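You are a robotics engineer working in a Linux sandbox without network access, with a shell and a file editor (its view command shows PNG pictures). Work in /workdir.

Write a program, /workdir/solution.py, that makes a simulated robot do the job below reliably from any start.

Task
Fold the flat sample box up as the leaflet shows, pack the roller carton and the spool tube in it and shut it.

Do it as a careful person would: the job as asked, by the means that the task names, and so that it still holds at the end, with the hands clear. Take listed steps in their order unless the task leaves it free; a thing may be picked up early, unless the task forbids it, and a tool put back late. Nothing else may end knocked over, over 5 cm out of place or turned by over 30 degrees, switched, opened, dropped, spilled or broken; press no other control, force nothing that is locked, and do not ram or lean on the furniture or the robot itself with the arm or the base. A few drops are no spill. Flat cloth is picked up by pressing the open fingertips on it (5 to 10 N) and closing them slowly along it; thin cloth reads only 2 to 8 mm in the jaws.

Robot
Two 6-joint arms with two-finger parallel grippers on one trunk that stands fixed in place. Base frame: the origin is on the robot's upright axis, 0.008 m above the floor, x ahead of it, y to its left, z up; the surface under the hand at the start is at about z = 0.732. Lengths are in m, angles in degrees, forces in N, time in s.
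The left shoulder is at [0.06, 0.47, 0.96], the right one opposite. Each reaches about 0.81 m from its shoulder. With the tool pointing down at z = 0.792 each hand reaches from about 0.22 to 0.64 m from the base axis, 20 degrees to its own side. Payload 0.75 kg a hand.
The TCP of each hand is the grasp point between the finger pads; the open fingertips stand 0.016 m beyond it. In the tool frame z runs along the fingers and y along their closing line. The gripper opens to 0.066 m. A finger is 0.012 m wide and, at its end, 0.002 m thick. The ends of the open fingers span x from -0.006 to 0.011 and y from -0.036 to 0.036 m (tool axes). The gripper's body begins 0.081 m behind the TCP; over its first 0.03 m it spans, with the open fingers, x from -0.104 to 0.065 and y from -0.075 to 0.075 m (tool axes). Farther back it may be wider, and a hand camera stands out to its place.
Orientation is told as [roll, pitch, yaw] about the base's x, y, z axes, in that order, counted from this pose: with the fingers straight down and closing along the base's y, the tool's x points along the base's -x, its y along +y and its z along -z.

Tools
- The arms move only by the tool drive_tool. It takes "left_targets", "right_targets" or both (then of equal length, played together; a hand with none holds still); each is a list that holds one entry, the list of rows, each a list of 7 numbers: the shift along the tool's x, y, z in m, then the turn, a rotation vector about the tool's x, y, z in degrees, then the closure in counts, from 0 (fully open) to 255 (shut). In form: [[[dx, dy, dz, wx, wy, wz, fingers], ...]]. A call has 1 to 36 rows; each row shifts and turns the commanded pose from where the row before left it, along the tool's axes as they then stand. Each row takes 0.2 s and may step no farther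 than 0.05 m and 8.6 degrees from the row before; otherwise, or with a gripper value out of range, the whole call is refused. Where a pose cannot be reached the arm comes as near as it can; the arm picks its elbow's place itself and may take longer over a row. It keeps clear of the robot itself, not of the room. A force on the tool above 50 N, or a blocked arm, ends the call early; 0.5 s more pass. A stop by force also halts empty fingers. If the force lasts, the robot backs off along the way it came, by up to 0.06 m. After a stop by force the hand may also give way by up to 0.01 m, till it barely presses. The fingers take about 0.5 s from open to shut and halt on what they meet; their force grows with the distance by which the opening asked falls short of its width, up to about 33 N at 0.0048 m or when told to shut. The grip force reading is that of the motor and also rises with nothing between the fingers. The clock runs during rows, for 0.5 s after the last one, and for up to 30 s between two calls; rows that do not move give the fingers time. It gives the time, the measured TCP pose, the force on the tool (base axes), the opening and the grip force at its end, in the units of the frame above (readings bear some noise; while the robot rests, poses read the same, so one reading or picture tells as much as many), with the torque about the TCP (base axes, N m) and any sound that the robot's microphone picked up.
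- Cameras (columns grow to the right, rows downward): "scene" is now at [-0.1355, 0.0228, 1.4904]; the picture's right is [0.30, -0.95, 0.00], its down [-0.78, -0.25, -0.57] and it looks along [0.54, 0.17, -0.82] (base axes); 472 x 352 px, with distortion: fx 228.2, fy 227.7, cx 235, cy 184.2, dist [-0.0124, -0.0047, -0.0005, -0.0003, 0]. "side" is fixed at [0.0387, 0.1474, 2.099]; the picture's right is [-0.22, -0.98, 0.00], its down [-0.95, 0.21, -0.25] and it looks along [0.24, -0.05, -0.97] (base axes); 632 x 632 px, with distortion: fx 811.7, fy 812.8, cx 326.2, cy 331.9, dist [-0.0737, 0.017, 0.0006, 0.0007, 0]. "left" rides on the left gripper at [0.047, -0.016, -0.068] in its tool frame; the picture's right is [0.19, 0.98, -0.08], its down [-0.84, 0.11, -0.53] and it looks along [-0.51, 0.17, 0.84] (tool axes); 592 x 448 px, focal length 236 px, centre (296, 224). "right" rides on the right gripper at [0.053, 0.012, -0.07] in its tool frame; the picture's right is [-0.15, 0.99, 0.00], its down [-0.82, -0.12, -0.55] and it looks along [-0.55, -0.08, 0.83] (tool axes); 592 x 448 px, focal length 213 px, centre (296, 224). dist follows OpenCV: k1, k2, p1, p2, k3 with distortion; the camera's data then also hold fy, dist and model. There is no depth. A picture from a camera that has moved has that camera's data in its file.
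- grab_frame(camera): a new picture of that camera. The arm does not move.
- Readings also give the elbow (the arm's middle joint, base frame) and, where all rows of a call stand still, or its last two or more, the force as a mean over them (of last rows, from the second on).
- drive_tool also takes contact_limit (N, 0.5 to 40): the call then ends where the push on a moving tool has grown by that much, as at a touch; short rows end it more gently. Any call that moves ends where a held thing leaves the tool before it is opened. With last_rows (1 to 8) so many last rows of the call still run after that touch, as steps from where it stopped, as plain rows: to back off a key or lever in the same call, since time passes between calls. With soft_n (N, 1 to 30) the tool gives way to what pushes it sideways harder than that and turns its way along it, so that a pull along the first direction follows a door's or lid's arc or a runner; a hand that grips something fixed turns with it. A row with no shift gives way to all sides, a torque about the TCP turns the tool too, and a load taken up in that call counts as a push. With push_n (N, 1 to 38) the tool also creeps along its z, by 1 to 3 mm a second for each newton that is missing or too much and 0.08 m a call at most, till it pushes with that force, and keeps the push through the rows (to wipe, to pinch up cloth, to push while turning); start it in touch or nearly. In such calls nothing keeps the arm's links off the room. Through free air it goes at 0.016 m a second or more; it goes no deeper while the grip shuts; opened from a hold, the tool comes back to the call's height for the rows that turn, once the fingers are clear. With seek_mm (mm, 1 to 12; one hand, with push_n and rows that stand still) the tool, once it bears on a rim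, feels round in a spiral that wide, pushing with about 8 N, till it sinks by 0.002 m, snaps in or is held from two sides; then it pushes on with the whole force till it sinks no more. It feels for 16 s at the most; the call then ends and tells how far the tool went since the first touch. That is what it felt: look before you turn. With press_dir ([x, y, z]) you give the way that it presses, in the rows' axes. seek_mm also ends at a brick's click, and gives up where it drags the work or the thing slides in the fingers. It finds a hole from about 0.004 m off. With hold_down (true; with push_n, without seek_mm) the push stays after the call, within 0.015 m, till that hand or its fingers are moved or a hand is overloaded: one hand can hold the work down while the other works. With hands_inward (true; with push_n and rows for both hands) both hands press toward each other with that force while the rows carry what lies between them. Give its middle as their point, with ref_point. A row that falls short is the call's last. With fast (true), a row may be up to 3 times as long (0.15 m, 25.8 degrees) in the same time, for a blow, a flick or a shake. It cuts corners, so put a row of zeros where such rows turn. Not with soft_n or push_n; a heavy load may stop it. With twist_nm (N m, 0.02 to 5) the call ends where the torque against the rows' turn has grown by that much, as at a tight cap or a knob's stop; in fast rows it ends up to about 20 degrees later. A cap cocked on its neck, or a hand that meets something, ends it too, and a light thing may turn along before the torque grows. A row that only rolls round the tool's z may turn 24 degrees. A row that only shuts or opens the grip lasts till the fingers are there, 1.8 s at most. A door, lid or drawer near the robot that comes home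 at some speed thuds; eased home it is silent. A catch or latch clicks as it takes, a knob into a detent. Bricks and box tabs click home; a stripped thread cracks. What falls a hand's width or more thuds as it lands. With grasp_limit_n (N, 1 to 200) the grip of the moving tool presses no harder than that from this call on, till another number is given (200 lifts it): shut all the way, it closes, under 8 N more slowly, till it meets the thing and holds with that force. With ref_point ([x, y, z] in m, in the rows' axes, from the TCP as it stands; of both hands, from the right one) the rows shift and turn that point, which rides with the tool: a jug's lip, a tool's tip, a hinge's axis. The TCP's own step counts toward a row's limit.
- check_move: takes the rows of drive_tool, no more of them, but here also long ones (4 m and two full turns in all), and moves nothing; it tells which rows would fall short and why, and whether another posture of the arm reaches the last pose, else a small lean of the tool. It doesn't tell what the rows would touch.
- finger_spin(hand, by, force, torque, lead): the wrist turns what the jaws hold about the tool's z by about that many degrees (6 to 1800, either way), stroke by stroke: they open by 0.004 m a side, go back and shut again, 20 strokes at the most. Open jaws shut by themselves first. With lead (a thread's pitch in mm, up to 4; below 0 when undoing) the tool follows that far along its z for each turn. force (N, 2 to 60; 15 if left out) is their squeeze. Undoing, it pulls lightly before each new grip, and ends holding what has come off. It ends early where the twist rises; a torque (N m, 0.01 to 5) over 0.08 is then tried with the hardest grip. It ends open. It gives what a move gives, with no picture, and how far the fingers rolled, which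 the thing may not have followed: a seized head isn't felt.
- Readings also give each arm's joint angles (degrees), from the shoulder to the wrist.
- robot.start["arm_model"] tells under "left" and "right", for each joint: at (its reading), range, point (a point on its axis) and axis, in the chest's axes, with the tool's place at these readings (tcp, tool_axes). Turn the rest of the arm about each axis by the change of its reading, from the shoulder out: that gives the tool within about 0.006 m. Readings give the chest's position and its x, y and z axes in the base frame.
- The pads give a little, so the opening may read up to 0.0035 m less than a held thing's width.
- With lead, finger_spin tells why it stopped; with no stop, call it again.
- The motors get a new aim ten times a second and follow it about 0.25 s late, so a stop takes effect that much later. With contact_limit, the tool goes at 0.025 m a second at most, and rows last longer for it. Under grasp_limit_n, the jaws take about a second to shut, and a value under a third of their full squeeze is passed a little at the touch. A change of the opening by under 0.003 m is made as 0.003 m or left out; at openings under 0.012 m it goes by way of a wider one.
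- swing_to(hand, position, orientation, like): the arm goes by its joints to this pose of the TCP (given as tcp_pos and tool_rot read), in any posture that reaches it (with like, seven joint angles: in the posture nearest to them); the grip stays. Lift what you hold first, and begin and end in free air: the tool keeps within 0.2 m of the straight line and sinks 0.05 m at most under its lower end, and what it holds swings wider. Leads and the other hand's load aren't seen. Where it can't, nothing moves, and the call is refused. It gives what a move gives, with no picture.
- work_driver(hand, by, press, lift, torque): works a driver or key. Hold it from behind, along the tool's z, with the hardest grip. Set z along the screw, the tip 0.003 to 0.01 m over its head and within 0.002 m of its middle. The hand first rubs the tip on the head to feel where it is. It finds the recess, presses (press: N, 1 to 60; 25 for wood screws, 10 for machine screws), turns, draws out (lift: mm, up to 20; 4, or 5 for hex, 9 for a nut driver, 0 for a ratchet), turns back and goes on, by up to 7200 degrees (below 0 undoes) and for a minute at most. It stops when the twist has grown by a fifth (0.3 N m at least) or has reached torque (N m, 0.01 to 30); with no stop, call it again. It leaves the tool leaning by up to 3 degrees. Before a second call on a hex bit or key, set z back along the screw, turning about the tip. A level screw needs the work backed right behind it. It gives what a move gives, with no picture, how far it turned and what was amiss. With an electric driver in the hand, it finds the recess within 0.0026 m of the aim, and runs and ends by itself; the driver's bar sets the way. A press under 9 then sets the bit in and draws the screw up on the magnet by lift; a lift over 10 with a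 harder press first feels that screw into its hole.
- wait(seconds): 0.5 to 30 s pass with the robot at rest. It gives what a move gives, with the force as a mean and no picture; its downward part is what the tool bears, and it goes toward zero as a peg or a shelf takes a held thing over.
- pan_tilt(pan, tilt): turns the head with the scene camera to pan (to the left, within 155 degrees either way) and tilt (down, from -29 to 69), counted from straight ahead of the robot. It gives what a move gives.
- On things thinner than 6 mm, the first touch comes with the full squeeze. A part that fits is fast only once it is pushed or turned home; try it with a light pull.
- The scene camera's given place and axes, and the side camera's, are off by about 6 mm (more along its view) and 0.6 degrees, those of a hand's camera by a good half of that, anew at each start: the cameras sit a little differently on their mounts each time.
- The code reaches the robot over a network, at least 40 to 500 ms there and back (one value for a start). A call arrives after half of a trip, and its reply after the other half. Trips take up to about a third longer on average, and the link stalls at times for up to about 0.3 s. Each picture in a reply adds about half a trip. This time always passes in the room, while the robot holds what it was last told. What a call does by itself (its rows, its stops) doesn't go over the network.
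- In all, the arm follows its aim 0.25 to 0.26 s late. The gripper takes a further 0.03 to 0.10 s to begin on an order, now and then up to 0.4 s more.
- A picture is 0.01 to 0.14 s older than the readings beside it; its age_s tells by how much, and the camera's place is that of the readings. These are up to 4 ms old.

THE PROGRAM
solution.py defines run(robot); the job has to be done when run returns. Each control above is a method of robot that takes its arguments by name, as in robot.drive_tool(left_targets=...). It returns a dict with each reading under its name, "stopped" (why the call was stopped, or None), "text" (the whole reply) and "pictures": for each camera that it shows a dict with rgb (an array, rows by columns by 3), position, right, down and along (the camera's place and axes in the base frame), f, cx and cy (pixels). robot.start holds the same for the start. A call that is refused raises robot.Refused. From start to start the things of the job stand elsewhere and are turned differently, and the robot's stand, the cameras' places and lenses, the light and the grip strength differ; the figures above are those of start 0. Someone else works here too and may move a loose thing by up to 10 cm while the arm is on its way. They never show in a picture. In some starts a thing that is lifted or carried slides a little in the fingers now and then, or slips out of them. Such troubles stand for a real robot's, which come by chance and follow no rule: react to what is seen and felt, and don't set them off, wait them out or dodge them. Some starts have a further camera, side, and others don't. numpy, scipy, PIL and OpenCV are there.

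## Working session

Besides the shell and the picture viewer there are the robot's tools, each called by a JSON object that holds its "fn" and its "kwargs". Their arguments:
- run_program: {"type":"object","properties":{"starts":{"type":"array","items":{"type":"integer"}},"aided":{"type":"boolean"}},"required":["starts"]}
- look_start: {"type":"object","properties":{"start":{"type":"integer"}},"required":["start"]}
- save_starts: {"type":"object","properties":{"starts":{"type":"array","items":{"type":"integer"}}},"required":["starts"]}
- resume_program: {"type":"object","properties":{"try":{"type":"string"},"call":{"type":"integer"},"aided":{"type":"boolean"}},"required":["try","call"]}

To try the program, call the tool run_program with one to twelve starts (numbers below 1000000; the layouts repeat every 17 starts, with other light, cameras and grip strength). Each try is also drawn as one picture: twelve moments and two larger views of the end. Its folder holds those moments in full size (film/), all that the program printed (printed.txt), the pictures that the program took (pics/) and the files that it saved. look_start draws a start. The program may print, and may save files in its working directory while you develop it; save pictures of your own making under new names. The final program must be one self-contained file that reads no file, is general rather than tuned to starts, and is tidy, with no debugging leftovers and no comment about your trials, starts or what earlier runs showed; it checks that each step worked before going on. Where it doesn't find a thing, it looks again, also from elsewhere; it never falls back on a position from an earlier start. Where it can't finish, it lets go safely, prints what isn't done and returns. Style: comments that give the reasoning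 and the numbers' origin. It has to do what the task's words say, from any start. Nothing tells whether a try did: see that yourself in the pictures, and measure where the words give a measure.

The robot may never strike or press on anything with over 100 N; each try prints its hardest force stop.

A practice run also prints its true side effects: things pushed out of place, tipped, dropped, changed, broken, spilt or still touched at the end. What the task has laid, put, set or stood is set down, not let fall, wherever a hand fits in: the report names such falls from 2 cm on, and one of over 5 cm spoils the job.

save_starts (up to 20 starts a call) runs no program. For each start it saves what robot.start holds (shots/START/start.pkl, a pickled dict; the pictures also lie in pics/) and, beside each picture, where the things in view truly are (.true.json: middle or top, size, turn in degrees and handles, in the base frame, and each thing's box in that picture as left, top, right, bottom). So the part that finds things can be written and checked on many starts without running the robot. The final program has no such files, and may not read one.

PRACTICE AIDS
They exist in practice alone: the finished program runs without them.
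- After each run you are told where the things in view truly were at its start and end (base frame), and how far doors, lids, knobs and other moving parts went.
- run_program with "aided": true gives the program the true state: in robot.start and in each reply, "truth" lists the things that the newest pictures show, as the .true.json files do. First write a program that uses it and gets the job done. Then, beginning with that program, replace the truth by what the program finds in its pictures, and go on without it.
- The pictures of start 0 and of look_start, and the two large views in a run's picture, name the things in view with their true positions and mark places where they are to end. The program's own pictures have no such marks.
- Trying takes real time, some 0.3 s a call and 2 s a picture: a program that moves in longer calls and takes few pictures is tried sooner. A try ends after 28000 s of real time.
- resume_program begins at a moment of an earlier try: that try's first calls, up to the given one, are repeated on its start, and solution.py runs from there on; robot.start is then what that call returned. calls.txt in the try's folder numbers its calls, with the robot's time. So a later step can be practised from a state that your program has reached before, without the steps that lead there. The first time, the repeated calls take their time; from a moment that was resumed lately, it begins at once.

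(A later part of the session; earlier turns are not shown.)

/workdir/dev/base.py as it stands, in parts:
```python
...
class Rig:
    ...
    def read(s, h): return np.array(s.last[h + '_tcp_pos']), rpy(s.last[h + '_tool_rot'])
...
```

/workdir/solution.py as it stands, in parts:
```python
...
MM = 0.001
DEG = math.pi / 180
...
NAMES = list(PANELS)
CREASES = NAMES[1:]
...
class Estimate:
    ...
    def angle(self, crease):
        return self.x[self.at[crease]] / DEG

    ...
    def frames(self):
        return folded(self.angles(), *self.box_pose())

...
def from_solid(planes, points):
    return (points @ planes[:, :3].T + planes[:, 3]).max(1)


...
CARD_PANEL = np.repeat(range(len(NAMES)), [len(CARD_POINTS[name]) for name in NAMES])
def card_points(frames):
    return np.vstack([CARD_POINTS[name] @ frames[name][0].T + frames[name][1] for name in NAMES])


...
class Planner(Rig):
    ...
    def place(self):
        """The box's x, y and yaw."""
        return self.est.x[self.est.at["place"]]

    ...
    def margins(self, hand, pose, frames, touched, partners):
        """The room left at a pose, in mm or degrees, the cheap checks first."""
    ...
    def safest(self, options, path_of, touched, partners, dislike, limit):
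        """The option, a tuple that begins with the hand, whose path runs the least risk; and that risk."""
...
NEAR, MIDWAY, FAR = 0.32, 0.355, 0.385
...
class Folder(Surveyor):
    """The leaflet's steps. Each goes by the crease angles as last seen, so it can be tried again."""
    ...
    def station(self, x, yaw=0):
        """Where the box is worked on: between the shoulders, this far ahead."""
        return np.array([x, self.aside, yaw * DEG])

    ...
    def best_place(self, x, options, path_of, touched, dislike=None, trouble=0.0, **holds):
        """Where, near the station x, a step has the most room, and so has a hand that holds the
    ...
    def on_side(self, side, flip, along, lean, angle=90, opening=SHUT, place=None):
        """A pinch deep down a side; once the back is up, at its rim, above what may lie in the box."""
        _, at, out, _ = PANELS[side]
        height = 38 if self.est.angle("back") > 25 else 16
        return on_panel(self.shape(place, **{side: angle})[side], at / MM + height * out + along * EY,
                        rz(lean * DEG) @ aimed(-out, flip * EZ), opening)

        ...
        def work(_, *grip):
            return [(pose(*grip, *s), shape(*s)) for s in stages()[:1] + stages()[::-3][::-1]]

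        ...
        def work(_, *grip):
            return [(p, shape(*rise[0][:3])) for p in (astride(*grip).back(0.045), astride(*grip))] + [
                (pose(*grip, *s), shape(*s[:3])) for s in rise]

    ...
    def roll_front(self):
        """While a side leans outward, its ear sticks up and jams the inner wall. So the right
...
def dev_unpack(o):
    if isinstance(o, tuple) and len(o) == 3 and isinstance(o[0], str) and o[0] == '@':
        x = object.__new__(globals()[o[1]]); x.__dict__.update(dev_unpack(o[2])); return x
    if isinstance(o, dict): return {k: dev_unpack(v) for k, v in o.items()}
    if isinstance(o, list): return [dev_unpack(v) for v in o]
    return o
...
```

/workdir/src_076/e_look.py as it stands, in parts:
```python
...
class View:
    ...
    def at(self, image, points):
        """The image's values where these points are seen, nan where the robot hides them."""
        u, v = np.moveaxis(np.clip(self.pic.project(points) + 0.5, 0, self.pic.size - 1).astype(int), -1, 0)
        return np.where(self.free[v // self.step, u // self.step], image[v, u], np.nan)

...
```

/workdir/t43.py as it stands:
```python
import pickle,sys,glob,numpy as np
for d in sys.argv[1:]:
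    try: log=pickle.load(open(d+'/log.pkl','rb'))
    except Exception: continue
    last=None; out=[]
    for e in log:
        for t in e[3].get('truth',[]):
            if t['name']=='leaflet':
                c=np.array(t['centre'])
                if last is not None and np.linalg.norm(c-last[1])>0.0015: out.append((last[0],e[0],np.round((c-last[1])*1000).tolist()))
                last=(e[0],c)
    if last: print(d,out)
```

```bash
cd /workdir && cat src/d_plan.py; cat dev/dbg.py; cat dev/full.py; cat mk.sh
```

```text
# ---------------------------------------------------------------- keeping clear

def other(hand):
    return HANDS[hand == "left"]


def wires(corners, step=0.02):
    """Points along all edges of a convex body and across its faces."""
    pairs = {tuple(sorted(p)) for s in ConvexHull(corners).simplices for p in itertools.combinations(s, 2)}
    lines = [np.linspace(corners[a], corners[b], 2 + int(np.linalg.norm(corners[a] - corners[b]) / step))
             for a, b in pairs]
    return np.unique(np.vstack(lines).round(5), axis=0)


@functools.lru_cache(None)
def hand_shape(opening_mm):
    """The parts' planes, where each part's planes begin, and points on the hand above its tips."""
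    parts = hand_parts(opening_mm * MM)
    planes = [solid(p) for p in parts]
    points = np.vstack([wires(p, 0.03) for p in parts])
    return np.vstack(planes), np.cumsum([0] + [len(p) for p in planes[:-1]]), points[points[:, 2] < -0.01]


def hand_points(pose):
    return pose.tip + hand_shape(4 * round(pose.opening / (4 * MM)))[2] @ pose.axes.T


def from_hand(pose, points):
    """How far these points are from each part of the hand; the first four are the fingers."""
    planes, firsts, _ = hand_shape(4 * round(pose.opening / (4 * MM)))
    return np.maximum.reduceat(planes[:, :3] @ ((points - pose.tip) @ pose.axes).T + planes[:, 3:], firsts)


def from_solid(planes, points):
    return (points @ planes[:, :3].T + planes[:, 3]).max(1)


def card_samples():
    x, y = np.mgrid[-130:131:13, -295:176:13].reshape(2, -1) * MM
    panel = np.r_[panel_at(x, y), EDGE_PANEL[::3]]
    points = np.r_[np.c_[x, y, 0 * x], EDGE_POINT[::3]]
    return {name: points[panel == i] for i, name in enumerate(NAMES)}


CARD_POINTS = card_samples()
CARD_PANEL = np.repeat(range(len(NAMES)), [len(CARD_POINTS[name]) for name in NAMES])


def card_points(frames):
    return np.vstack([CARD_POINTS[name] @ frames[name][0].T + frames[name][1] for name in NAMES])


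# Out of the other hand's way and of the head camera's view of the bench.
PARKED = {"left": Pose([0.28, 0.46, 0.98], DOWN, OPEN), "right": Pose([0.2, -0.3, 0.98], rz(30 * DEG) @ DOWN, OPEN)}


class Planner(Rig):
    """Chooses among ways of doing a step the one with the most room all round."""

    def __init__(self, robot):
        super().__init__(robot)
        self.obstacles, self.busy = {}, "left"

    def place(self):
        """The box's x, y and yaw."""
        return self.est.x[self.est.at["place"]]

    def bench(self):
        return self.est.box_pose()[0][2] - CARD / 2

    def margins(self, hand, pose, frames, touched, partners):
        """The room left at a pose, in mm or degrees, the cheap checks first."""
        q = self.est.joints_for(hand, pose.tip, pose.axes, 1)
        wrist = pose.tip - (WRIST_TO_TCP + TIP) * pose.axes[:, 2]
        beyond = np.linalg.norm(wrist - SHOULDER[hand]) - UPPER_ARM - FOREARM
        yield "reach", 2 * (81 - q[1] / DEG) if beyond < 0 else -beyond / MM - 10
        yield "elbow", 2 * (144 - q[2] / DEG)       # folded tighter, the arm meets itself
        # A nearly straight wrist would need fast rolls of the forearm.
        yield "wrist", min(172 - abs(q[3]) / DEG, 172 - abs(q[5]) / DEG, q[4] / DEG - 10, 124 - q[4] / DEG)
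        points = hand_points(pose)
        forearm = np.linspace(wrist, forward(hand, q)[3][2], 7)
        yield "bench", 2 * (points[:, 2].min() - self.bench()) / MM
        # The robot halts of itself 20 mm short of its own body.
        yield "deck", 2 * (min(from_solid(DECK, points).min(), from_solid(DECK, forearm).min() - 0.04) / MM - 20)
        for name, planes in self.obstacles.items():
            if name not in touched:
                yield name, min(from_solid(planes, points).min(), from_solid(planes, forearm).min() - 0.045) / MM
        for partner in partners:
            its_forearm = np.linspace(*forward(other(hand), inverse(other(hand), partner.tip, partner.axes))[3][2:4], 7)
            yield "other hand", min(from_hand(partner, points).min(), from_hand(pose, hand_points(partner)).min(),
                                    from_hand(partner, forearm).min() - 0.04,
                                    from_hand(pose, its_forearm).min() - 0.04) / MM - 15
        gaps = from_hand(pose, card_points(frames))
        gaps[:4, np.isin(CARD_PANEL, [i for i, name in enumerate(NAMES) if name in touched])] = np.inf
        yield "card", 2 * (gaps.min() - CARD / 2) / MM

    def risk(self, hand, path, touched=(), partners=(), limit=np.inf):
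        """Of a path of (pose, frames): 1 where a margin is used up, 0.1 where 18 are left."""
        joints = np.array([inverse(hand, pose.tip, pose.axes) for pose, _ in path])
        if len(path) > 1 and abs(np.diff(joints, axis=0)).max() > 100 * DEG:
            return np.inf
        worst = {}
        for pose, frames in path[-1:] + path[:-1]:
            for name, margin in self.margins(hand, pose, frames, touched, partners):
                worst[name] = max(worst.get(name, 0), math.exp(min(-margin / 8, 20)))
                if sum(worst.values()) > limit:
                    return np.inf
        return sum(worst.values())

    def safest(self, options, path_of, touched, partners, dislike, limit):
        """The option, a tuple that begins with the hand, whose path runs the least risk; and that risk."""
        best = None
        dislike = dislike or (lambda *option: 0)
        for option in sorted(options, key=lambda o: dislike(*o)):
            extra = dislike(*option)
            if extra >= limit:
                break
            cost = extra + self.risk(option[0], path_of(*option), touched, partners, limit - extra)
            if cost < limit:
                best, limit = option, cost
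        return best, limit

    def choose(self, what, options, path_of, touched=(), partners=(), dislike=None, limit=2.5):
        best, _ = self.safest(options, path_of, touched, partners, dislike, limit)
        if best is None:
            raise Cramped("there is no room to " + what)
        return best

    def travel(self, hand, goal, touched=()):
        """Through free air by the joints, over what is in the way or round it."""
        if np.linalg.norm(self.lag(hand)) > 0.015:
            self.arms[hand].aim, self.arms[hand].lost = Pose(*self.est.hand_pose(hand), self.aim(hand).opening), True
        if self.arms[hand].lost:
            self.swing(hand, self.aim(hand).but(0.02 * EZ))
        start, frames = self.aim(hand).but(), self.est.frames()
        goal = goal.but(opening=start.opening if goal.opening is None else goal.opening)

        def way(up, back, fineness):
            stops = [start] + [p.but(up * EZ + back * unit((SHOULDER[hand] - p.tip) * [0.3, 1, 0]))
                               for p in (start, goal) if up or back] + [goal]
            joints = [self.est.joints_for(hand, p.tip, p.axes) for p in stops]
            poses = []
            for a, b, qa, qb in zip(stops, stops[1:], joints, joints[1:]):
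                speeds = np.array([jacobian(hand, q) @ (qb - qa) for q in np.linspace(qa, qb, 4)])
                count = 1 + int(fineness * max(np.linalg.norm(speeds[:, :3], axis=1).max() / 0.035,
                                               np.linalg.norm(speeds[:, 3:], axis=1).max() / (6.5 * DEG),
                                               abs(qb - qa).max() / (12 * DEG)))
                poses += [Pose(*self.est.hand_pose(hand, qa + k * (qb - qa)), a.toward(b, k).opening)
                          for k in np.arange(1, count + 1) / count]
            return poses
        _, up, back = self.choose(
            "move the " + hand + " hand", itertools.product([hand], (0, 0.04, 0.09, 0.15), (0, 0.08, 0.16)),
            lambda _, up, back: [(p, frames) for p in way(up, back, 0.7)], touched, [self.aim(other(hand))],
            lambda _, up, back: 0.5 * (up + back), 6)
        self.drive({hand: way(up, back, 1) + [goal] * 2})

    def park(self, hand):
        if self.aim(hand).push.any():
            self.withdraw(hand, 0.07)
        if np.linalg.norm(self.aim(hand).tip - PARKED[hand].tip) > 0.01:
            self.travel(hand, PARKED[hand])

    def take_turn(self, hand):
        self.park(other(hand))
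        self.busy = hand

    def withdraw(self, hand, distance=0.05, opening=None):
        """Opens the fingers, if an opening is given, and draws them back along themselves."""
        eased = [self.aim(hand).but()] * 3 * bool(self.aim(hand).push.any())
        pose = self.aim(hand).but(opening=opening)
        self.move(0.06, grasp_limit_n=HARD, **{hand: eased + [pose] * 3 + [pose.back(distance)]})


def overlay(est, pic, text='', scale=1):
    im = np.clip(255 * (pic.rgb[..., ::-1] / 255) ** 0.75, 0, 255).astype(np.uint8).copy()
    which, agree, on_card = getattr(est, 'agreed', (np.zeros(0, int), [], []))
    uv = pic.project(est.outline(pic, est.frames(), which)[0])
    if pic.camera not in HANDS:
        c = pic.project(est.box_pose()[0] + [0, 0, .03]); r = 0.3 * pic.focal[0] / np.linalg.norm(pic.eye - est.box_pose()[0]); k = 296 / r
        im = cv2.warpAffine(im, np.array([[k, 0, 296 - k * c[0]], [0, k, 224 - k * c[1]]]), (592, 448), flags=cv2.INTER_CUBIC); uv = (uv - c) * k + [296, 224]
    for q, a, c in zip(uv, agree, on_card):
        cv2.circle(im, tuple(np.round(q * 4).astype(int)), 4, ((255, 255, 0) if c else (0, 255, 0)) if a else ((255, 0, 255) if c else (0, 0, 255)), -1, cv2.LINE_AA, 2)
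    if pic.camera in HANDS: im = im[::-1, ::-1].copy()
    cv2.putText(im, text, (4, 18), 0, 0.6, (0, 255, 255), 2)
    return im


import pickle, os, sys, traceback
class Dev:
    more = False; log = []; calls = 0; out = None; n = 0; keys = None
def say(*a):
    if Dev.out is None: Dev.out = open('out.txt', 'w')
    print(*a, file=Dev.out, flush=True)
def f1(v, k=1): return '[' + ' '.join('%.1f' % (x * k) for x in v) + ']'
SHORT = {'left side': 'side+', 'right side': 'side-', 'left front ear': 'front ear+', 'right front ear': 'front ear-', 'left back ear': 'back ear+', 'right back ear': 'back ear-', 'front wall': 'front', 'wall top': 'top', 'inner wall': 'inner', 'back wall': 'back', 'lid': 'lid', 'lid flap': 'flap', 'left lid wing': 'wing+', 'right lid wing': 'wing-'}
def true_angles(r): return {SHORT[t['name'][16:]]: t['now'] for t in r.get('truth', []) if 'now' in t}
def truth_line(r):
    b = [t for t in r.get('truth', []) if t['name'] == 'flat sample box']
    a = ' '.join('%s=%.0f' % (k.replace('ront ear', 'e').replace('ack ear', 'e'), v) for k, v in sorted(true_angles(r).items()) if abs(v) >= 1)
    return ('box %s %.0f t%.0f ' % (f1(b[0]['centre'], 1000).replace('.0', ''), (b[0]['yaw'] + 360) % 360 - 180, b[0]['tilt']) if b else '') + a
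def short(k): return k.replace('ront ear', 'e').replace('ack ear', 'e')
_call = Rig.call
def dev_call(self, tool, **kw):
    try: r = _call(self, tool, **kw)
    except self.robot.Refused as e:
        Dev.calls += Dev.count_refused; say('REFUSED', tool, str(e)[:200]); raise
    Dev.calls += 1
    Dev.log.append((Dev.calls, tool, {h: (a.command.copy(), a.wanted.copy(), a.way.copy()) for h, a in self.arms.items()}, r, pickle.dumps(dev_pack(self)) if tool == 'grab_frame' else None))
    Dev.truth = {**Dev.truth, **true_angles(r)}
    for t in r.get('truth', []):
        if 'centre' in t: Dev.things[t['name']] = t
    if tool in ('drive_tool', 'swing_to', 'wait'):
        s = '%d %s t%.0f' % (Dev.calls, tool[:2], r['t'])
        for h in HANDS:
            if h + '_targets' in kw or kw.get('hand') == h:
                o, R = self.est.box_pose()
                s += ' %s b%s e%s F%s w%.1f' % (h[0].upper(), f1((self.tip(h) - o) @ R, 1000), f1((self.tip(h) - self.aim(h).tip) @ R, 1000), f1(r.get(h + '_mean force', r[h + '_force']) @ R), r[h + '_gripper_width'] * 1000)
                if Dev.more: s += ' T%s g%.0f' % (f1(np.array(r[h + '_torque']) @ R, 10), r[h + '_grasp_force'])
        ex = {k: v for k, v in r.items() if v and not k.startswith(('left_', 'right_', 'left joints', 'right joints', 'chest', 'head')) and k not in ('t', 'text', 'truth', 'pictures', 'stops so far') and not k.startswith('stopped in')}
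        if 'held thing' in str(ex.get('stopped')): s += ' LEFT' + ex.pop('stopped')[14:17]
        tl = truth_line(r)
        ta = {k: round(v) for k, v in true_angles(r).items()}; old = Dev.keys or ('', {}); bx = tl[:tl.find(' ', tl.find(' t') + 1)] if tl.startswith('box') else ''
        ch = ' '.join('%s=%d' % (short(k), v) for k, v in sorted(ta.items()) if abs(v - old[1].get(k, 0)) >= 3)
        num = lambda b: np.array([float(x) for x in re.findall(r'-?\d+', b)])
        if bx and old[0] and (abs(num(bx) - num(old[0])) < [3, 3, 2, 2, 2]).all(): bx = old[0]
        say(s, bx if bx != old[0] else '', ch, ex or ''); Dev.keys = (bx or old[0], {**old[1], **{k: v for k, v in ta.items() if abs(v - old[1].get(k, 0)) >= 3}})
    return r
Rig.call = dev_call; Dev.truth = {}; Dev.things = {}; Dev.count_refused = 0
_fit = Estimate.fit
def dev_fit(self, pic):
    self.agreed = (np.zeros(0, int), [], [])
    f = _fit(self, pic)
    if Dev.calls:
        b = self.x[self.at['box']]; t = Dev.things.get('flat sample box')
        say('   fit', pic.camera, '%.2f' % f[0], f1(b[:3] - (t['centre'] if t else 0), 1000), '%.1f' % (wrap(b[5] - ((t['yaw'] - 180) * DEG if t else 0)) / DEG),
            ' '.join('%s=%.0f(%.0f)' % (short(c), self.angle(c), v) for c, v in sorted(Dev.truth.items()) if abs(self.angle(c) - v) > 4) if t else
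            '| ' + ' '.join('%s=%.0f' % (short(c), self.angle(c)) for c in CREASES if abs(self.angle(c)) > 4))
        cv2.imwrite('o%03d_%s.jpg' % (pic.number, pic.camera), overlay(self, pic, '%d %s %.2f' % (pic.number, pic.camera, f[0])))
    return f
Estimate.fit = dev_fit
_picture = Rig.picture
def dev_picture(self, camera):
    pic = _picture(self, camera); pic.number = Dev.calls
    return pic
Rig.picture = dev_picture
_find_item = Surveyor.find_item
def dev_find_item(self, name, view, in_passing=0):
    least = 0.7
    if in_passing:
        ok = _find_item(self, name, view, True); t = Dev.things.get(name); e = self.items[name][0][:2] - t["centre"][:2] if t else [0]
        if ok > least and np.linalg.norm(e) > 0.012: say("  OTHER", name, ok, f1(e, 1000))
        return ok
    Dev.scores = []; ok = _find_item(self, name, view); t = Dev.things.get(name); p = self.items.get(name, [np.zeros(3)])[0]
    say('  item', Dev.calls, name[:5], view.pic.camera, '%.2f' % ok if ok else False, f1(p[:2] - (t['centre'][:2] if t else 0), 1000), '%.0f' % (wrap(2 * (p[2] - (t['yaw'] * DEG if t else 0))) / 2 / DEG), 'roll %d(%s)' % (self.roll[name], t and t.get('tilt')), ' '.join('%.2f' % s for s in Dev.scores))
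    pic = view.pic; im = np.clip(255 * (pic.rgb[..., ::-1] / 255) ** 0.75, 0, 255).astype(np.uint8).copy()
    if name in self.items: cv2.polylines(im, [cv2.convexHull(np.int32(pic.project(self.corners(name)).clip(-3000, 3000)))], True, (0, 255, 0) if ok else (0, 0, 255))
    im = cv2.resize(im[::-1, ::-1] if pic.camera in HANDS else im, (592, 448)); cv2.putText(im, '%d %s' % (pic.number, name), (4, 18), 0, 0.6, (0, 255, 255), 2)
    cv2.imwrite('o%03d_%s.jpg' % (pic.number, pic.camera), im)
    return ok
Surveyor.find_item = dev_find_item
_fit_item = Surveyor.fit_item
def dev_fit_item(*a):
    f = _fit_item(*a); Dev.scores.append(f[0]); return f
Surveyor.fit_item = dev_fit_item
CLASSES = ('Arm', 'Pose', 'Estimate', 'Job')
def dev_pack(o):
    if type(o).__name__ in CLASSES: return ('@', type(o).__name__, dev_pack({k: v for k, v in o.__dict__.items() if k != 'robot'}))
    if isinstance(o, dict): return {k: dev_pack(v) for k, v in o.items()}
    if isinstance(o, list): return [dev_pack(v) for v in o]
    return o
def dev_unpack(o):
    if isinstance(o, tuple) and len(o) == 3 and isinstance(o[0], str) and o[0] == '@':
        x = object.__new__(globals()[o[1]]); x.__dict__.update(dev_unpack(o[2])); return x
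    if isinstance(o, dict): return {k: dev_unpack(v) for k, v in o.items()}
    if isinstance(o, list): return [dev_unpack(v) for v in o]
    return o
def checkpoint(rig, name):
    r = rig.call('wait', seconds=0.5)
    pickle.dump((np.array(r['left_tcp_pos'] + r['right_tcp_pos'] + [r['t'] / 1000]), Dev.calls, name, dev_pack(rig), Dev.truth, Dev.things), open('/workdir/ck/%s_%d.pkl' % (os.path.basename(os.getcwd()), Dev.calls), 'wb'))
    say('CHECKPOINT', name, os.path.basename(os.getcwd()), Dev.calls, 't%.0f' % r['t'])
def restore(robot):
    import glob
    r = robot.start
    if r['t'] == 0: return Job(robot), 0
    k = np.array(r['left_tcp_pos'] + r['right_tcp_pos'] + [r['t'] / 1000])
    best = min((pickle.load(open(f, 'rb')) for f in sorted(glob.glob('/workdir/ck/*_%s_*.pkl' % os.path.basename(os.getcwd()).split('_')[1]))[::-1]), key=lambda c: np.linalg.norm(c[0] - k))
    rig = dev_unpack(best[3]); rig.robot = robot; rig.__dict__.setdefault('locked', ()); rig.__dict__.setdefault('packed_at', None); rig.__dict__.setdefault('roll', dict.fromkeys(ITEMS, 0)); rig.__dict__.setdefault('overbent', []); rig.__dict__.setdefault('misses', 0); best[2] > 7 and not rig.locked and rig.set_locked(); Dev.calls = best[1]; Dev.truth, Dev.things = best[4:]; say('restored', best[1], best[2], '%.4f' % np.linalg.norm(best[0] - k))
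    return rig, best[2]
def snap(rig, *cams):
    for c in cams:
        pic = rig.picture(c); rig.est.agreed = (np.zeros(0, int), [], [])
        cv2.imwrite('o%03d_%s.jpg' % (Dev.calls, c), overlay(rig.est, pic, '%d %s' % (Dev.calls, c)))
_choose = Planner.choose
def dev_choose(self, what, options, path_of, touched=(), partner=(), dislike=None, limit=2.5):
    import time; t0 = time.process_time(); options = list(options)
    try: o = _choose(self, what, options, path_of, touched, partner, dislike, limit); bad = None
    except Stuck as e: o = _choose(self, what, options, path_of, touched, partner, dislike, 1e12); bad = e
    m = {}
    for p, f in path_of(*o):
        for n, v in self.margins(o[0], p, f, touched, partner): m[n] = min(m.get(n, 99), v)
    low = ' '.join('%s=%.0f' % nv for nv in m.items() if nv[1] < 15)
    if not what.startswith(('move the', 'look from')) or min(m.values()) < 5: say('  plan', what, *(x if isinstance(x, (str, tuple, dict, type(None))) else '%g' % round(float(x), 3) for x in o), '|', low, '%.0fs' % (time.process_time() - t0))
    if bad: raise bad
    return o
Planner.choose = dev_choose
_let_go = Job.let_go
def dev_let_go(self):
    e = sys.exc_info()
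    if e[1]: say('MISHAP', Dev.calls, str(e[1])[:150], '@', '>'.join(f.name for f in traceback.extract_tb(e[2])[1:] if not f.name.startswith(('dev_', '<'))))
    Dev.mishaps += bool(e[1])
    if Dev.mishaps > Dev.allowed: raise SystemError('mishap')
    _let_go(self)
Job.let_go = dev_let_go; Dev.mishaps = 0; Dev.allowed = 99; Dev.until = 99
def run(robot):
    job, at = restore(robot)
    try:
        for number, (name, step) in list(enumerate(job.steps()))[at:Dev.until]:
            say('STEP', number, name)
            mishap = job.attempt(step)
            if mishap: say('FAILED', mishap); print('FAILED', number); return
            checkpoint(job, number + 1)
        job.let_go(); job.call('wait', seconds=30); job.call('wait', seconds=30); job.picture('scene')
        say('DONE', Dev.mishaps, ' '.join('%s=%.0f' % (c, Dev.truth.get(c, 0)) for c in ('back', 'lid', 'flap', 'wing+', 'wing-', 'top', 'inner'))); print('DONE')
    except Exception as e: say('EXC', traceback.format_exc()[-30 if isinstance(e, SystemError) else -700:]); print("EXC")
    finally: pickle.dump(Dev.log, open('log.pkl', 'wb'))
def restore_log(robot, name, call):
    """state at the picture that follows this call"""
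    log = pickle.load(open('/workdir/runs/%s/log.pkl' % name, 'rb'))
    for e in log:
        if e[0] <= call:
            Dev.truth = {**Dev.truth, **true_angles(e[3])}
            for t in e[3].get('truth', []):
                if 'centre' in t: Dev.things[t['name']] = t
    rig = dev_unpack(pickle.loads([e for e in log if e[0] == call + 1][0][4])); rig.robot = robot; Dev.calls = call
    return rig
Dev.allowed = 4
#!/bin/bash
cd /workdir; cat src/*.py dev/dbg.py dev/$1.py | sed 's/^        free = agree & ~on_card$/&; self.agreed = (which, agree, on_card)/' > solution.py; python3 -m py_compile solution.py
```

```bash
cd /workdir && awk '/^27[0-9] |^28[0-4] /{p=1} /^285 /{p=0} p' runs/077_start90/out.txt | cut -c1-220 | head -60; cat t44.py; ls ck | grep 077_start90
```

```text
270 dr t647 R b[84.9 -51.7 64.8] e[-1.6 1.2 -1.5] F[4.3 4.1 -1.7] w39.8  fe+=84 side+=77 
271 dr t652 R b[-150.4 -321.1 242.7] e[0.2 -0.2 -1.5] F[1.7 1.8 0.6] w63.7   
272 dr t655 L b[5.7 89.7 222.6] e[-1.0 0.8 0.9] F[0.2 -0.4 -2.3] w66.0   
   fit left 0.80 [1.3 1.9 1.7] 0.7 inner=6(1) top=22(26)
   fit scene 0.88 [1.8 2.1 1.8] 0.5 inner=6(1) top=22(26)
   fit left 0.81 [1.3 2.0 1.7] 0.7 inner=6(1) side-=61(75)
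   fit scene 0.90 [2.0 2.2 1.9] 0.6 inner=6(1) side-=64(75)
   fit left 0.83 [1.2 1.9 1.7] 0.7 inner=6(1) side-=84(75)
   fit scene 0.87 [2.2 1.9 1.9] 0.6 inner=6(1) side-=85(75)
   fit left 0.80 [1.3 2.0 1.7] 0.7 inner=6(1) side-=32(75)
   fit scene 0.81 [1.7 2.1 1.8] 0.6 inner=6(1) side-=34(75)
   fit left 0.82 [1.5 1.8 1.8] 0.7 inner=6(1) side-=121(75)
   fit scene 0.92 [2.1 1.8 1.9] 0.6 inner=6(1) side-=121(75)
   fit left 0.80 [1.3 1.9 1.7] 0.7 fe-=73(85) inner=6(1)
   fit scene 0.87 [1.9 2.0 1.8] 0.6 fe-=73(85) inner=6(1)
   fit left 0.83 [1.3 2.0 1.7] 0.7 fe-=95(85) inner=6(1)
   fit scene 0.87 [1.8 2.0 1.8] 0.6 fe-=95(85) inner=6(1)
   fit left 0.80 [1.3 1.9 1.7] 0.7 fe-=49(85) inner=6(1)
   fit scene 0.86 [1.9 2.1 1.8] 0.6 fe-=49(85) inner=6(1)
275 wa t661   
CHECKPOINT 7 077_start90 275 t661
STEP 7 roll the front wall over into its slots
  plan take a side right 1 side+ -1 -20 -20 | other hand=4 0s
276 dr t665 L b[-78.2 439.6 244.9] e[-1.0 -0.7 0.7] F[2.4 -0.1 0.4] w66.0   
277 dr t670 R b[89.6 -21.4 69.1] e[-1.8 1.8 0.5] F[-3.8 -3.8 0.9] w32.9   
   fit right 0.72 [1.6 1.8 1.9] 0.5 inner=6(1) top=22(26)
279 dr t673 R b[88.6 -23.5 11.2] e[-3.1 -0.3 -0.5] F[-1.6 -1.7 1.4] w32.9   
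280 dr t674 R b[85.6 -25.3 12.2] e[-0.9 -2.1 -2.6] F[5.1 5.3 -1.8] w1.8 box [352 16 736] -1 t1 side+=88 
281 dr t678 R b[147.4 -65.0 16.0] e[-5.2 5.6 1.2] F[-4.4 -1.1 1.4] w2.1 box [415 -17 738] -6 t2  
282 dr t679 R b[83.8 -25.6 9.4] e[-3.0 -2.4 -5.5] F[-1.6 -1.6 6.2] w2.1 box [412 -19 734] -6 t0 back=3 
  plan roll the front wall left -1 |  0s
283 dr t683 L b[-89.2 169.2 73.2] e[-0.1 0.4 1.2] F[-2.2 1.9 0.6] w66.0   
   fit scene 0.72 [2.2 -0.5 1.8] 1.2 inner=6(1) top=22(26)
   fit right 0.71 [1.8 0.0 1.8] 1.2 inner=6(1) top=22(26)
   fit left 0.49 [2.0 0.3 1.8] 0.9 inner=6(1) top=22(26)
287 dr t691 L b[-81.7 31.0 39.3] e[-0.7 3.5 -2.2] F[-1.9 2.5 5.3] w66.0  front=91 fe+=95 fe-=112 inner=12 side-=83 top=69 
288 dr t694 L b[-75.3 29.8 48.5] e[-5.5 2.3 -2.5] F[-2.7 3.5 -0.7] w39.1  fe+=91 fe-=93 inner=9 side-=87 
289 dr t702 L b[-56.7 67.1 20.0] e[-0.3 2.1 0.7] F[0.2 -1.1 6.2] w39.3 box [411 -15 734] -8 t0 back=0 fe-=90 inner=43 side-=90 top=98 
290 dr t703 L b[-56.8 67.9 18.1] e[-0.4 2.9 -1.2] F[-1.1 0.7 5.6] w39.1   
291 dr t707 L b[-58.0 73.7 21.0] e[-1.6 -0.6 -0.0] F[1.2 -1.7 -2.2] w10.8 box [411 -19 735] -6 t1 inner=111 top=69 
292 dr t708 R b[84.0 -26.1 10.6] e[-2.2 -3.0 -4.3] F[6.6 6.3 3.4] w2.1   
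293 dr t710 L b[-58.6 71.8 18.5] e[-2.2 -2.6 4.5] F[-3.8 3.2 18.4] w11.5 box [409 -22 734] -7 t0 inner=104 top=76 
294 dr t711 L b[-58.7 71.6 18.0] e[-2.3 -2.7 3.9] F[-1.7 1.7 25.8] w11.5  inner=101 top=80 {'heard': 'click, click'}
295 dr t714 L b[-55.7 61.6 84.0] e[0.7 1.9 1.5] F[-0.5 0.2 -1.3] w30.4   
296 dr t718 R b[83.0 -42.6 68.6] e[-2.3 1.2 -2.6] F[4.7 4.2 -2.1] w29.9   
297 dr t724 R b[-188.8 -296.9 244.6] e[-0.4 1.2 0.4] F[-1.0 -1.5 -1.3] w66.0   
298 dr t727 L b[-70.0 55.6 203.5] e[-0.2 -0.0 0.5] F[2.8 -4.2 0.1] w66.0   
   fit left 0.79 [3.6 0.7 2.0] 0.3 inner=89(100) top=90(79)
   fit scene 0.93 [2.0 2.4 2.1] 0.0 inner=90(100) top=90(79)
  plan press the front wall left 1 0 |  0s
301 dr t732 L b[0.6 67.1 81.5] e[0.6 -0.3 1.5] F[-4.5 4.6 -0.0] w49.0   
   fit left 0.97 [1.6 1.8 2.1] 0.3 inner=90(100) top=89(79)
303 dr t737 L b[-0.5 68.0 49.0] e[-0.5 0.6 -1.0] F[1.2 -1.3 21.4] w49.0  inner=88 top=91 
304 dr t740 L b[-0.7 68.2 101.1] e[-0.7 0.8 1.1] F[0.7 -0.4 -2.6] w49.0   
305 wa t741   
CHECKPOINT 8 077_start90 305 t741
STEP 8 fold up the back wall
  plan take a side left 1 side- -1 0 0 |  0s
306 dr t753 L b[-85.7 3.8 76.6] e[1.0 0.4 5.2] F[2.3 -2.9 0.3] w25.1   
   fit left 0.79 [1.5 0.7 2.1] 0.4 
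import pickle,sys,glob,numpy as np
from scipy.spatial import HalfspaceIntersection
from scipy.optimize import linprog
for d in sys.argv[1:]:
    try: log=pickle.load(open(d+'/log.pkl','rb'))
    except Exception: continue
    T=[t for e in log for t in e[3].get('truth',[]) if t['name']=='leaflet']
    if not T: continue
    st=pickle.loads([e for e in log if e[4]][-1][4])[2]
    P=st['obstacles']['leaflet']
    r=linprog([0,0,0,-1],A_ub=np.c_[P[:,:3],np.ones(len(P))],b_ub=-P[:,3],bounds=[(None,None)]*4)
    V=np.unique(HalfspaceIntersection(P,r.x[:3]).intersections.round(4),axis=0)
    top=V[V[:,2]>V[:,2].max()-0.01]; low=V[V[:,2]<V[:,2].min()+0.01]
    n=P[np.argmin(abs(P[:,2]-0.454)),:3]; yaw=np.degrees(np.arctan2(-n[1],-n[0]))
    f=-n[:2]/np.linalg.norm(n[:2]); c=top.mean(0)-np.r_[f*0.0675,0.1325]
    t=T[0]; e=c-t['centre']
    print(d[5:],t['centre'],t['yaw']+90,'err depth %.0f side %.0f z %.0f yaw %.1f'%(e[:2]@f*1000,e[:2]@[-f[1],f[0]]*1000,e[2]*1000,yaw-t['yaw']-90))
print(t)
077_start90_110.pkl
077_start90_174.pkl
077_start90_18.pkl
077_start90_226.pkl
077_start90_254.pkl
077_start90_275.pkl
077_start90_305.pkl
077_start90_31.pkl
077_start90_331.pkl
077_start90_418.pkl
077_start90_434.pkl
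077_start90_450.pkl
077_start90_488.pkl
```

```bash
cd /workdir && cat > t45.py <<'EOF'
import sys,pickle,types,os
src=open('/workdir/solution.py').read()
exec(src)
def say(*a): print(*a)
class R:
    class Refused(Exception): pass
ck=pickle.load(open('/workdir/ck/%s.pkl'%sys.argv[1],'rb'))
job=dev_unpack(ck[3]); job.robot=R()
print('place',job.place(),'aside',job.aside, {k:v for k,v in ck[5].items() if k=='leaflet'})
class Stop(Exception): pass
def hfs(self, options, work, touched, dislike, last, tip=(0,0)):
    def rep(place):
        here=self.place().copy(); self.est.x[self.est.at['place']]=place
        card=card_points(self.est.frames())
        g={k:(round(from_solid(p,card).min()/MM),NAMES[CARD_PANEL[from_solid(p,card).argmin()]]) for k,p in self.obstacles.items()}
        o,c=self.safest(options,work,touched,(),dislike,1e12); m={}
        for p,f in work(*o):
            for n,v in self.margins(o[0],p,f,touched,()): m[n]=min(m.get(n,99),round(v))
        pose=self.on_side("side+", -1, -20, -30); m2={n:round(v) for n,v in self.margins('right',pose,self.est.frames(),NAMES,())}
        self.est.x[self.est.at['place']]=here
        print(np.round(place*[1000,1000,1/DEG]),g,'%.2f'%c,{k:v for k,v in m.items() if v<20},{k:v for k,v in m2.items() if v<20})
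    p=self.best_place(FAR, options, work, touched, dislike, 0.2,right=self.on_side("side+", -1, -20, -30))
    rep(self.place().copy()); rep(self.station(FAR)); rep(p); rep(np.array([.415,-.017,-6*DEG]))
    raise Stop
Folder.hold_far_side=hfs
try: job.roll_front()
except Stop: pass
print({c:round(job.est.angle(c)) for c in CREASES})
EOF
./mk.sh full; mkdir -p /tmp/w && cd /tmp/w && python3 /workdir/t45.py 077_start90_275; cd /workdir; python3 t43.py runs/077_start90; python3 t44.py runs/077_start90; grep -n "leaflet" src/e_look.py
```

```text
place [ 0.35380073  0.01908753 -0.00789245] aside 0.0 {'leaflet': {'name': 'leaflet', 'centre': [0.509, -0.36, 0.866], 'size': [0.42, 0.193, 0.265], 'yaw': -133.0, 'tilt': 0, 'foot_top_z': [0.733, 0.998]}}
[354.  19.  -0.] {'leaflet': (14, 'wing+'), 'spool tube': (147, 'inner'), 'roller carton': (67, 'side+')} 3575.17 {'wrist': 10, 'deck': -65} {}
[385.   0.   0.] {'leaflet': (4, 'lid'), 'spool tube': (135, 'inner'), 'roller carton': (44, 'side+')} 43.58 {'wrist': 13, 'deck': -30} {}
[421. -12.  -4.] {'leaflet': (4, 'lid'), 'spool tube': (113, 'inner'), 'roller carton': (21, 'side+')} 0.17 {'wrist': 16} {}
[415. -17.  -6.] {'leaflet': (4, 'lid'), 'spool tube': (119, 'inner'), 'roller carton': (22, 'side+')} 0.21 {'wrist': 15} {}
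{'front': 49, 'top': 22, 'inner': 6, 'back': 0, 'lid': 0, 'flap': -1, 'side+': 78, 'front ear+': 86, 'back ear+': 83, 'wing+': -1, 'side-': 72, 'front ear-': 86, 'back ear-': 87, 'wing-': -1}
runs/077_start90 [(276, 327, [12.0, -24.0, 0.0])]
077_start90 [0.507, -0.358, 0.866] -43.0 err depth -33 side 5 z 6 yaw 1.0
{'name': 'leaflet', 'centre': [0.507, -0.358, 0.866], 'size': [0.42, 0.193, 0.265], 'yaw': -133.0, 'tilt': 0, 'foot_top_z': [0.733, 0.998]}
6:# The leaflet is an A3 sheet that leans back on an easel: its corners from the middle of its foot.
117:    """Keeps track of where the box, the two items, the leaflet and the bench are."""
147:            solid_hits([(self.obstacles["leaflet"], 0.01)], pic.eye, view.rays))
378:        self.obstacles["leaflet"] = solid(placed(np.r_[LEAFLET, LEAFLET[:2] + [0.19, 0, 0]], foot, self.bench()))
```

```bash
cd /workdir && grep -n "from_solid\|obstacles" src/*.py | cut -c1-170; sed -n 1,14p src/e_look.py; sed -n 360,396p src/e_look.py
```

```text
src/d_plan.py:36:def from_solid(planes, points):
src/d_plan.py:64:        self.obstacles, self.busy = {}, "left"
src/d_plan.py:86:        yield "deck", 2 * (min(from_solid(DECK, points).min(), from_solid(DECK, forearm).min() - 0.04) / MM - 20)
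src/d_plan.py:87:        for name, planes in self.obstacles.items():
src/d_plan.py:89:                yield name, min(from_solid(planes, points).min(), from_solid(planes, forearm).min() - 0.045) / MM
src/e_look.py:137:        self.obstacles[name] = solid(self.corners(name))
src/e_look.py:147:            solid_hits([(self.obstacles["leaflet"], 0.01)], pic.eye, view.rays))
src/e_look.py:217:        vote[np.isfinite(solid_hits([(s, 0.004) for s in self.obstacles.values()], view.pic.eye, view.rays))] = 0
src/e_look.py:378:        self.obstacles["leaflet"] = solid(placed(np.r_[LEAFLET, LEAFLET[:2] + [0.19, 0, 0]], foot, self.bench()))
src/f_fold.py:59:            return min(from_solid(self.obstacles["leaflet"],
src/f_fold.py:113:            gaps = [from_solid(planes, card).min() for planes in self.obstacles.values()]
src/g_pack.py:133:                       [from_solid(self.obstacles["leaflet"], p).min() - 0.04 for p in points]], 0)
src/g_pack.py:353:            self.obstacles.pop(name, None)       # they lie below the rim, and go where the box goes


# ---------------------------------------------------------------- finding things

ITEMS = {"spool tube": np.array([120, 24, 22]) * MM, "roller carton": np.array([90, 46, 20]) * MM}
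# The leaflet is an A3 sheet that leans back on an easel: its corners from the middle of its foot.
LEAFLET = np.array([[0, -210, 0], [0, 210, 0], [135, 210, 265], [135, -210, 265]]) * MM
SHADOW = 0.255           # how far ahead the deck's shadow reaches


def placed(points, place, height):
    """Points of a thing that stands at place = (x, y, yaw)."""
    return points @ rz(place[2]).T + [place[0], place[1], height]

            else:
                self.try_fit([view])

    def survey(self):
        """With the hands drawn back, the head camera shows all that is on the bench."""
        for hand in HANDS:
            self.swing(hand, PARKED[hand])
        for pan in (0, -25, 25):
            self.call("pan_tilt", pan=pan, tilt=55)
            self.call("wait", seconds=1)
            view = self.view("scene")
            if self.find_box(view, range(-180, 180, 6)) and self.try_fit([view]):
                break
        else:
            raise Stuck("the flat box is not to be seen")
        view = View(view.pic, self.est)
        foot, _ = view.find_outline(
            view.pic.light / 0.4, functools.partial(rim, LEAFLET, 10), self.bench(), range(-90, 91, 6))
        self.obstacles["leaflet"] = solid(placed(np.r_[LEAFLET, LEAFLET[:2] + [0.19, 0, 0]], foot, self.bench()))
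        beside = placed(card_outline(self.est, view.pic, 0.025)[1], self.place(), self.bench())
        self.bench_edges = bench_outline(view, placed(EDGE_POINT, self.place(), 0), beside, self.bench())
        self.calibrate("left", [(0.32, 15, 0), (0.24, 30, -60), (0.22, 15, 30)])
        for name in ITEMS:
            self.locate(name)

    def locate(self, name):
        """Seeks an item with the head camera, and failing that with a hand's, all over the bench."""
        self.park(self.busy)
        self.take_turn("left")
        if self.find_item(name, self.view("scene")):
            return
        spots = [self.items[name][0][:2]] if name in self.items else []
        for spot in spots + [self.place()[:2], (0.28, 0.22), (0.52, 0.22), (0.4, 0.42), (0.26, 0), (0.58, 0)]:
            if any(self.find_item(name, view()) for view in (
                    lambda: self.go_and_view("left", np.array([*spot, self.bench()])), lambda: self.view("scene"))):
                return
        raise Stuck("the " + name + " is not to be seen")
```

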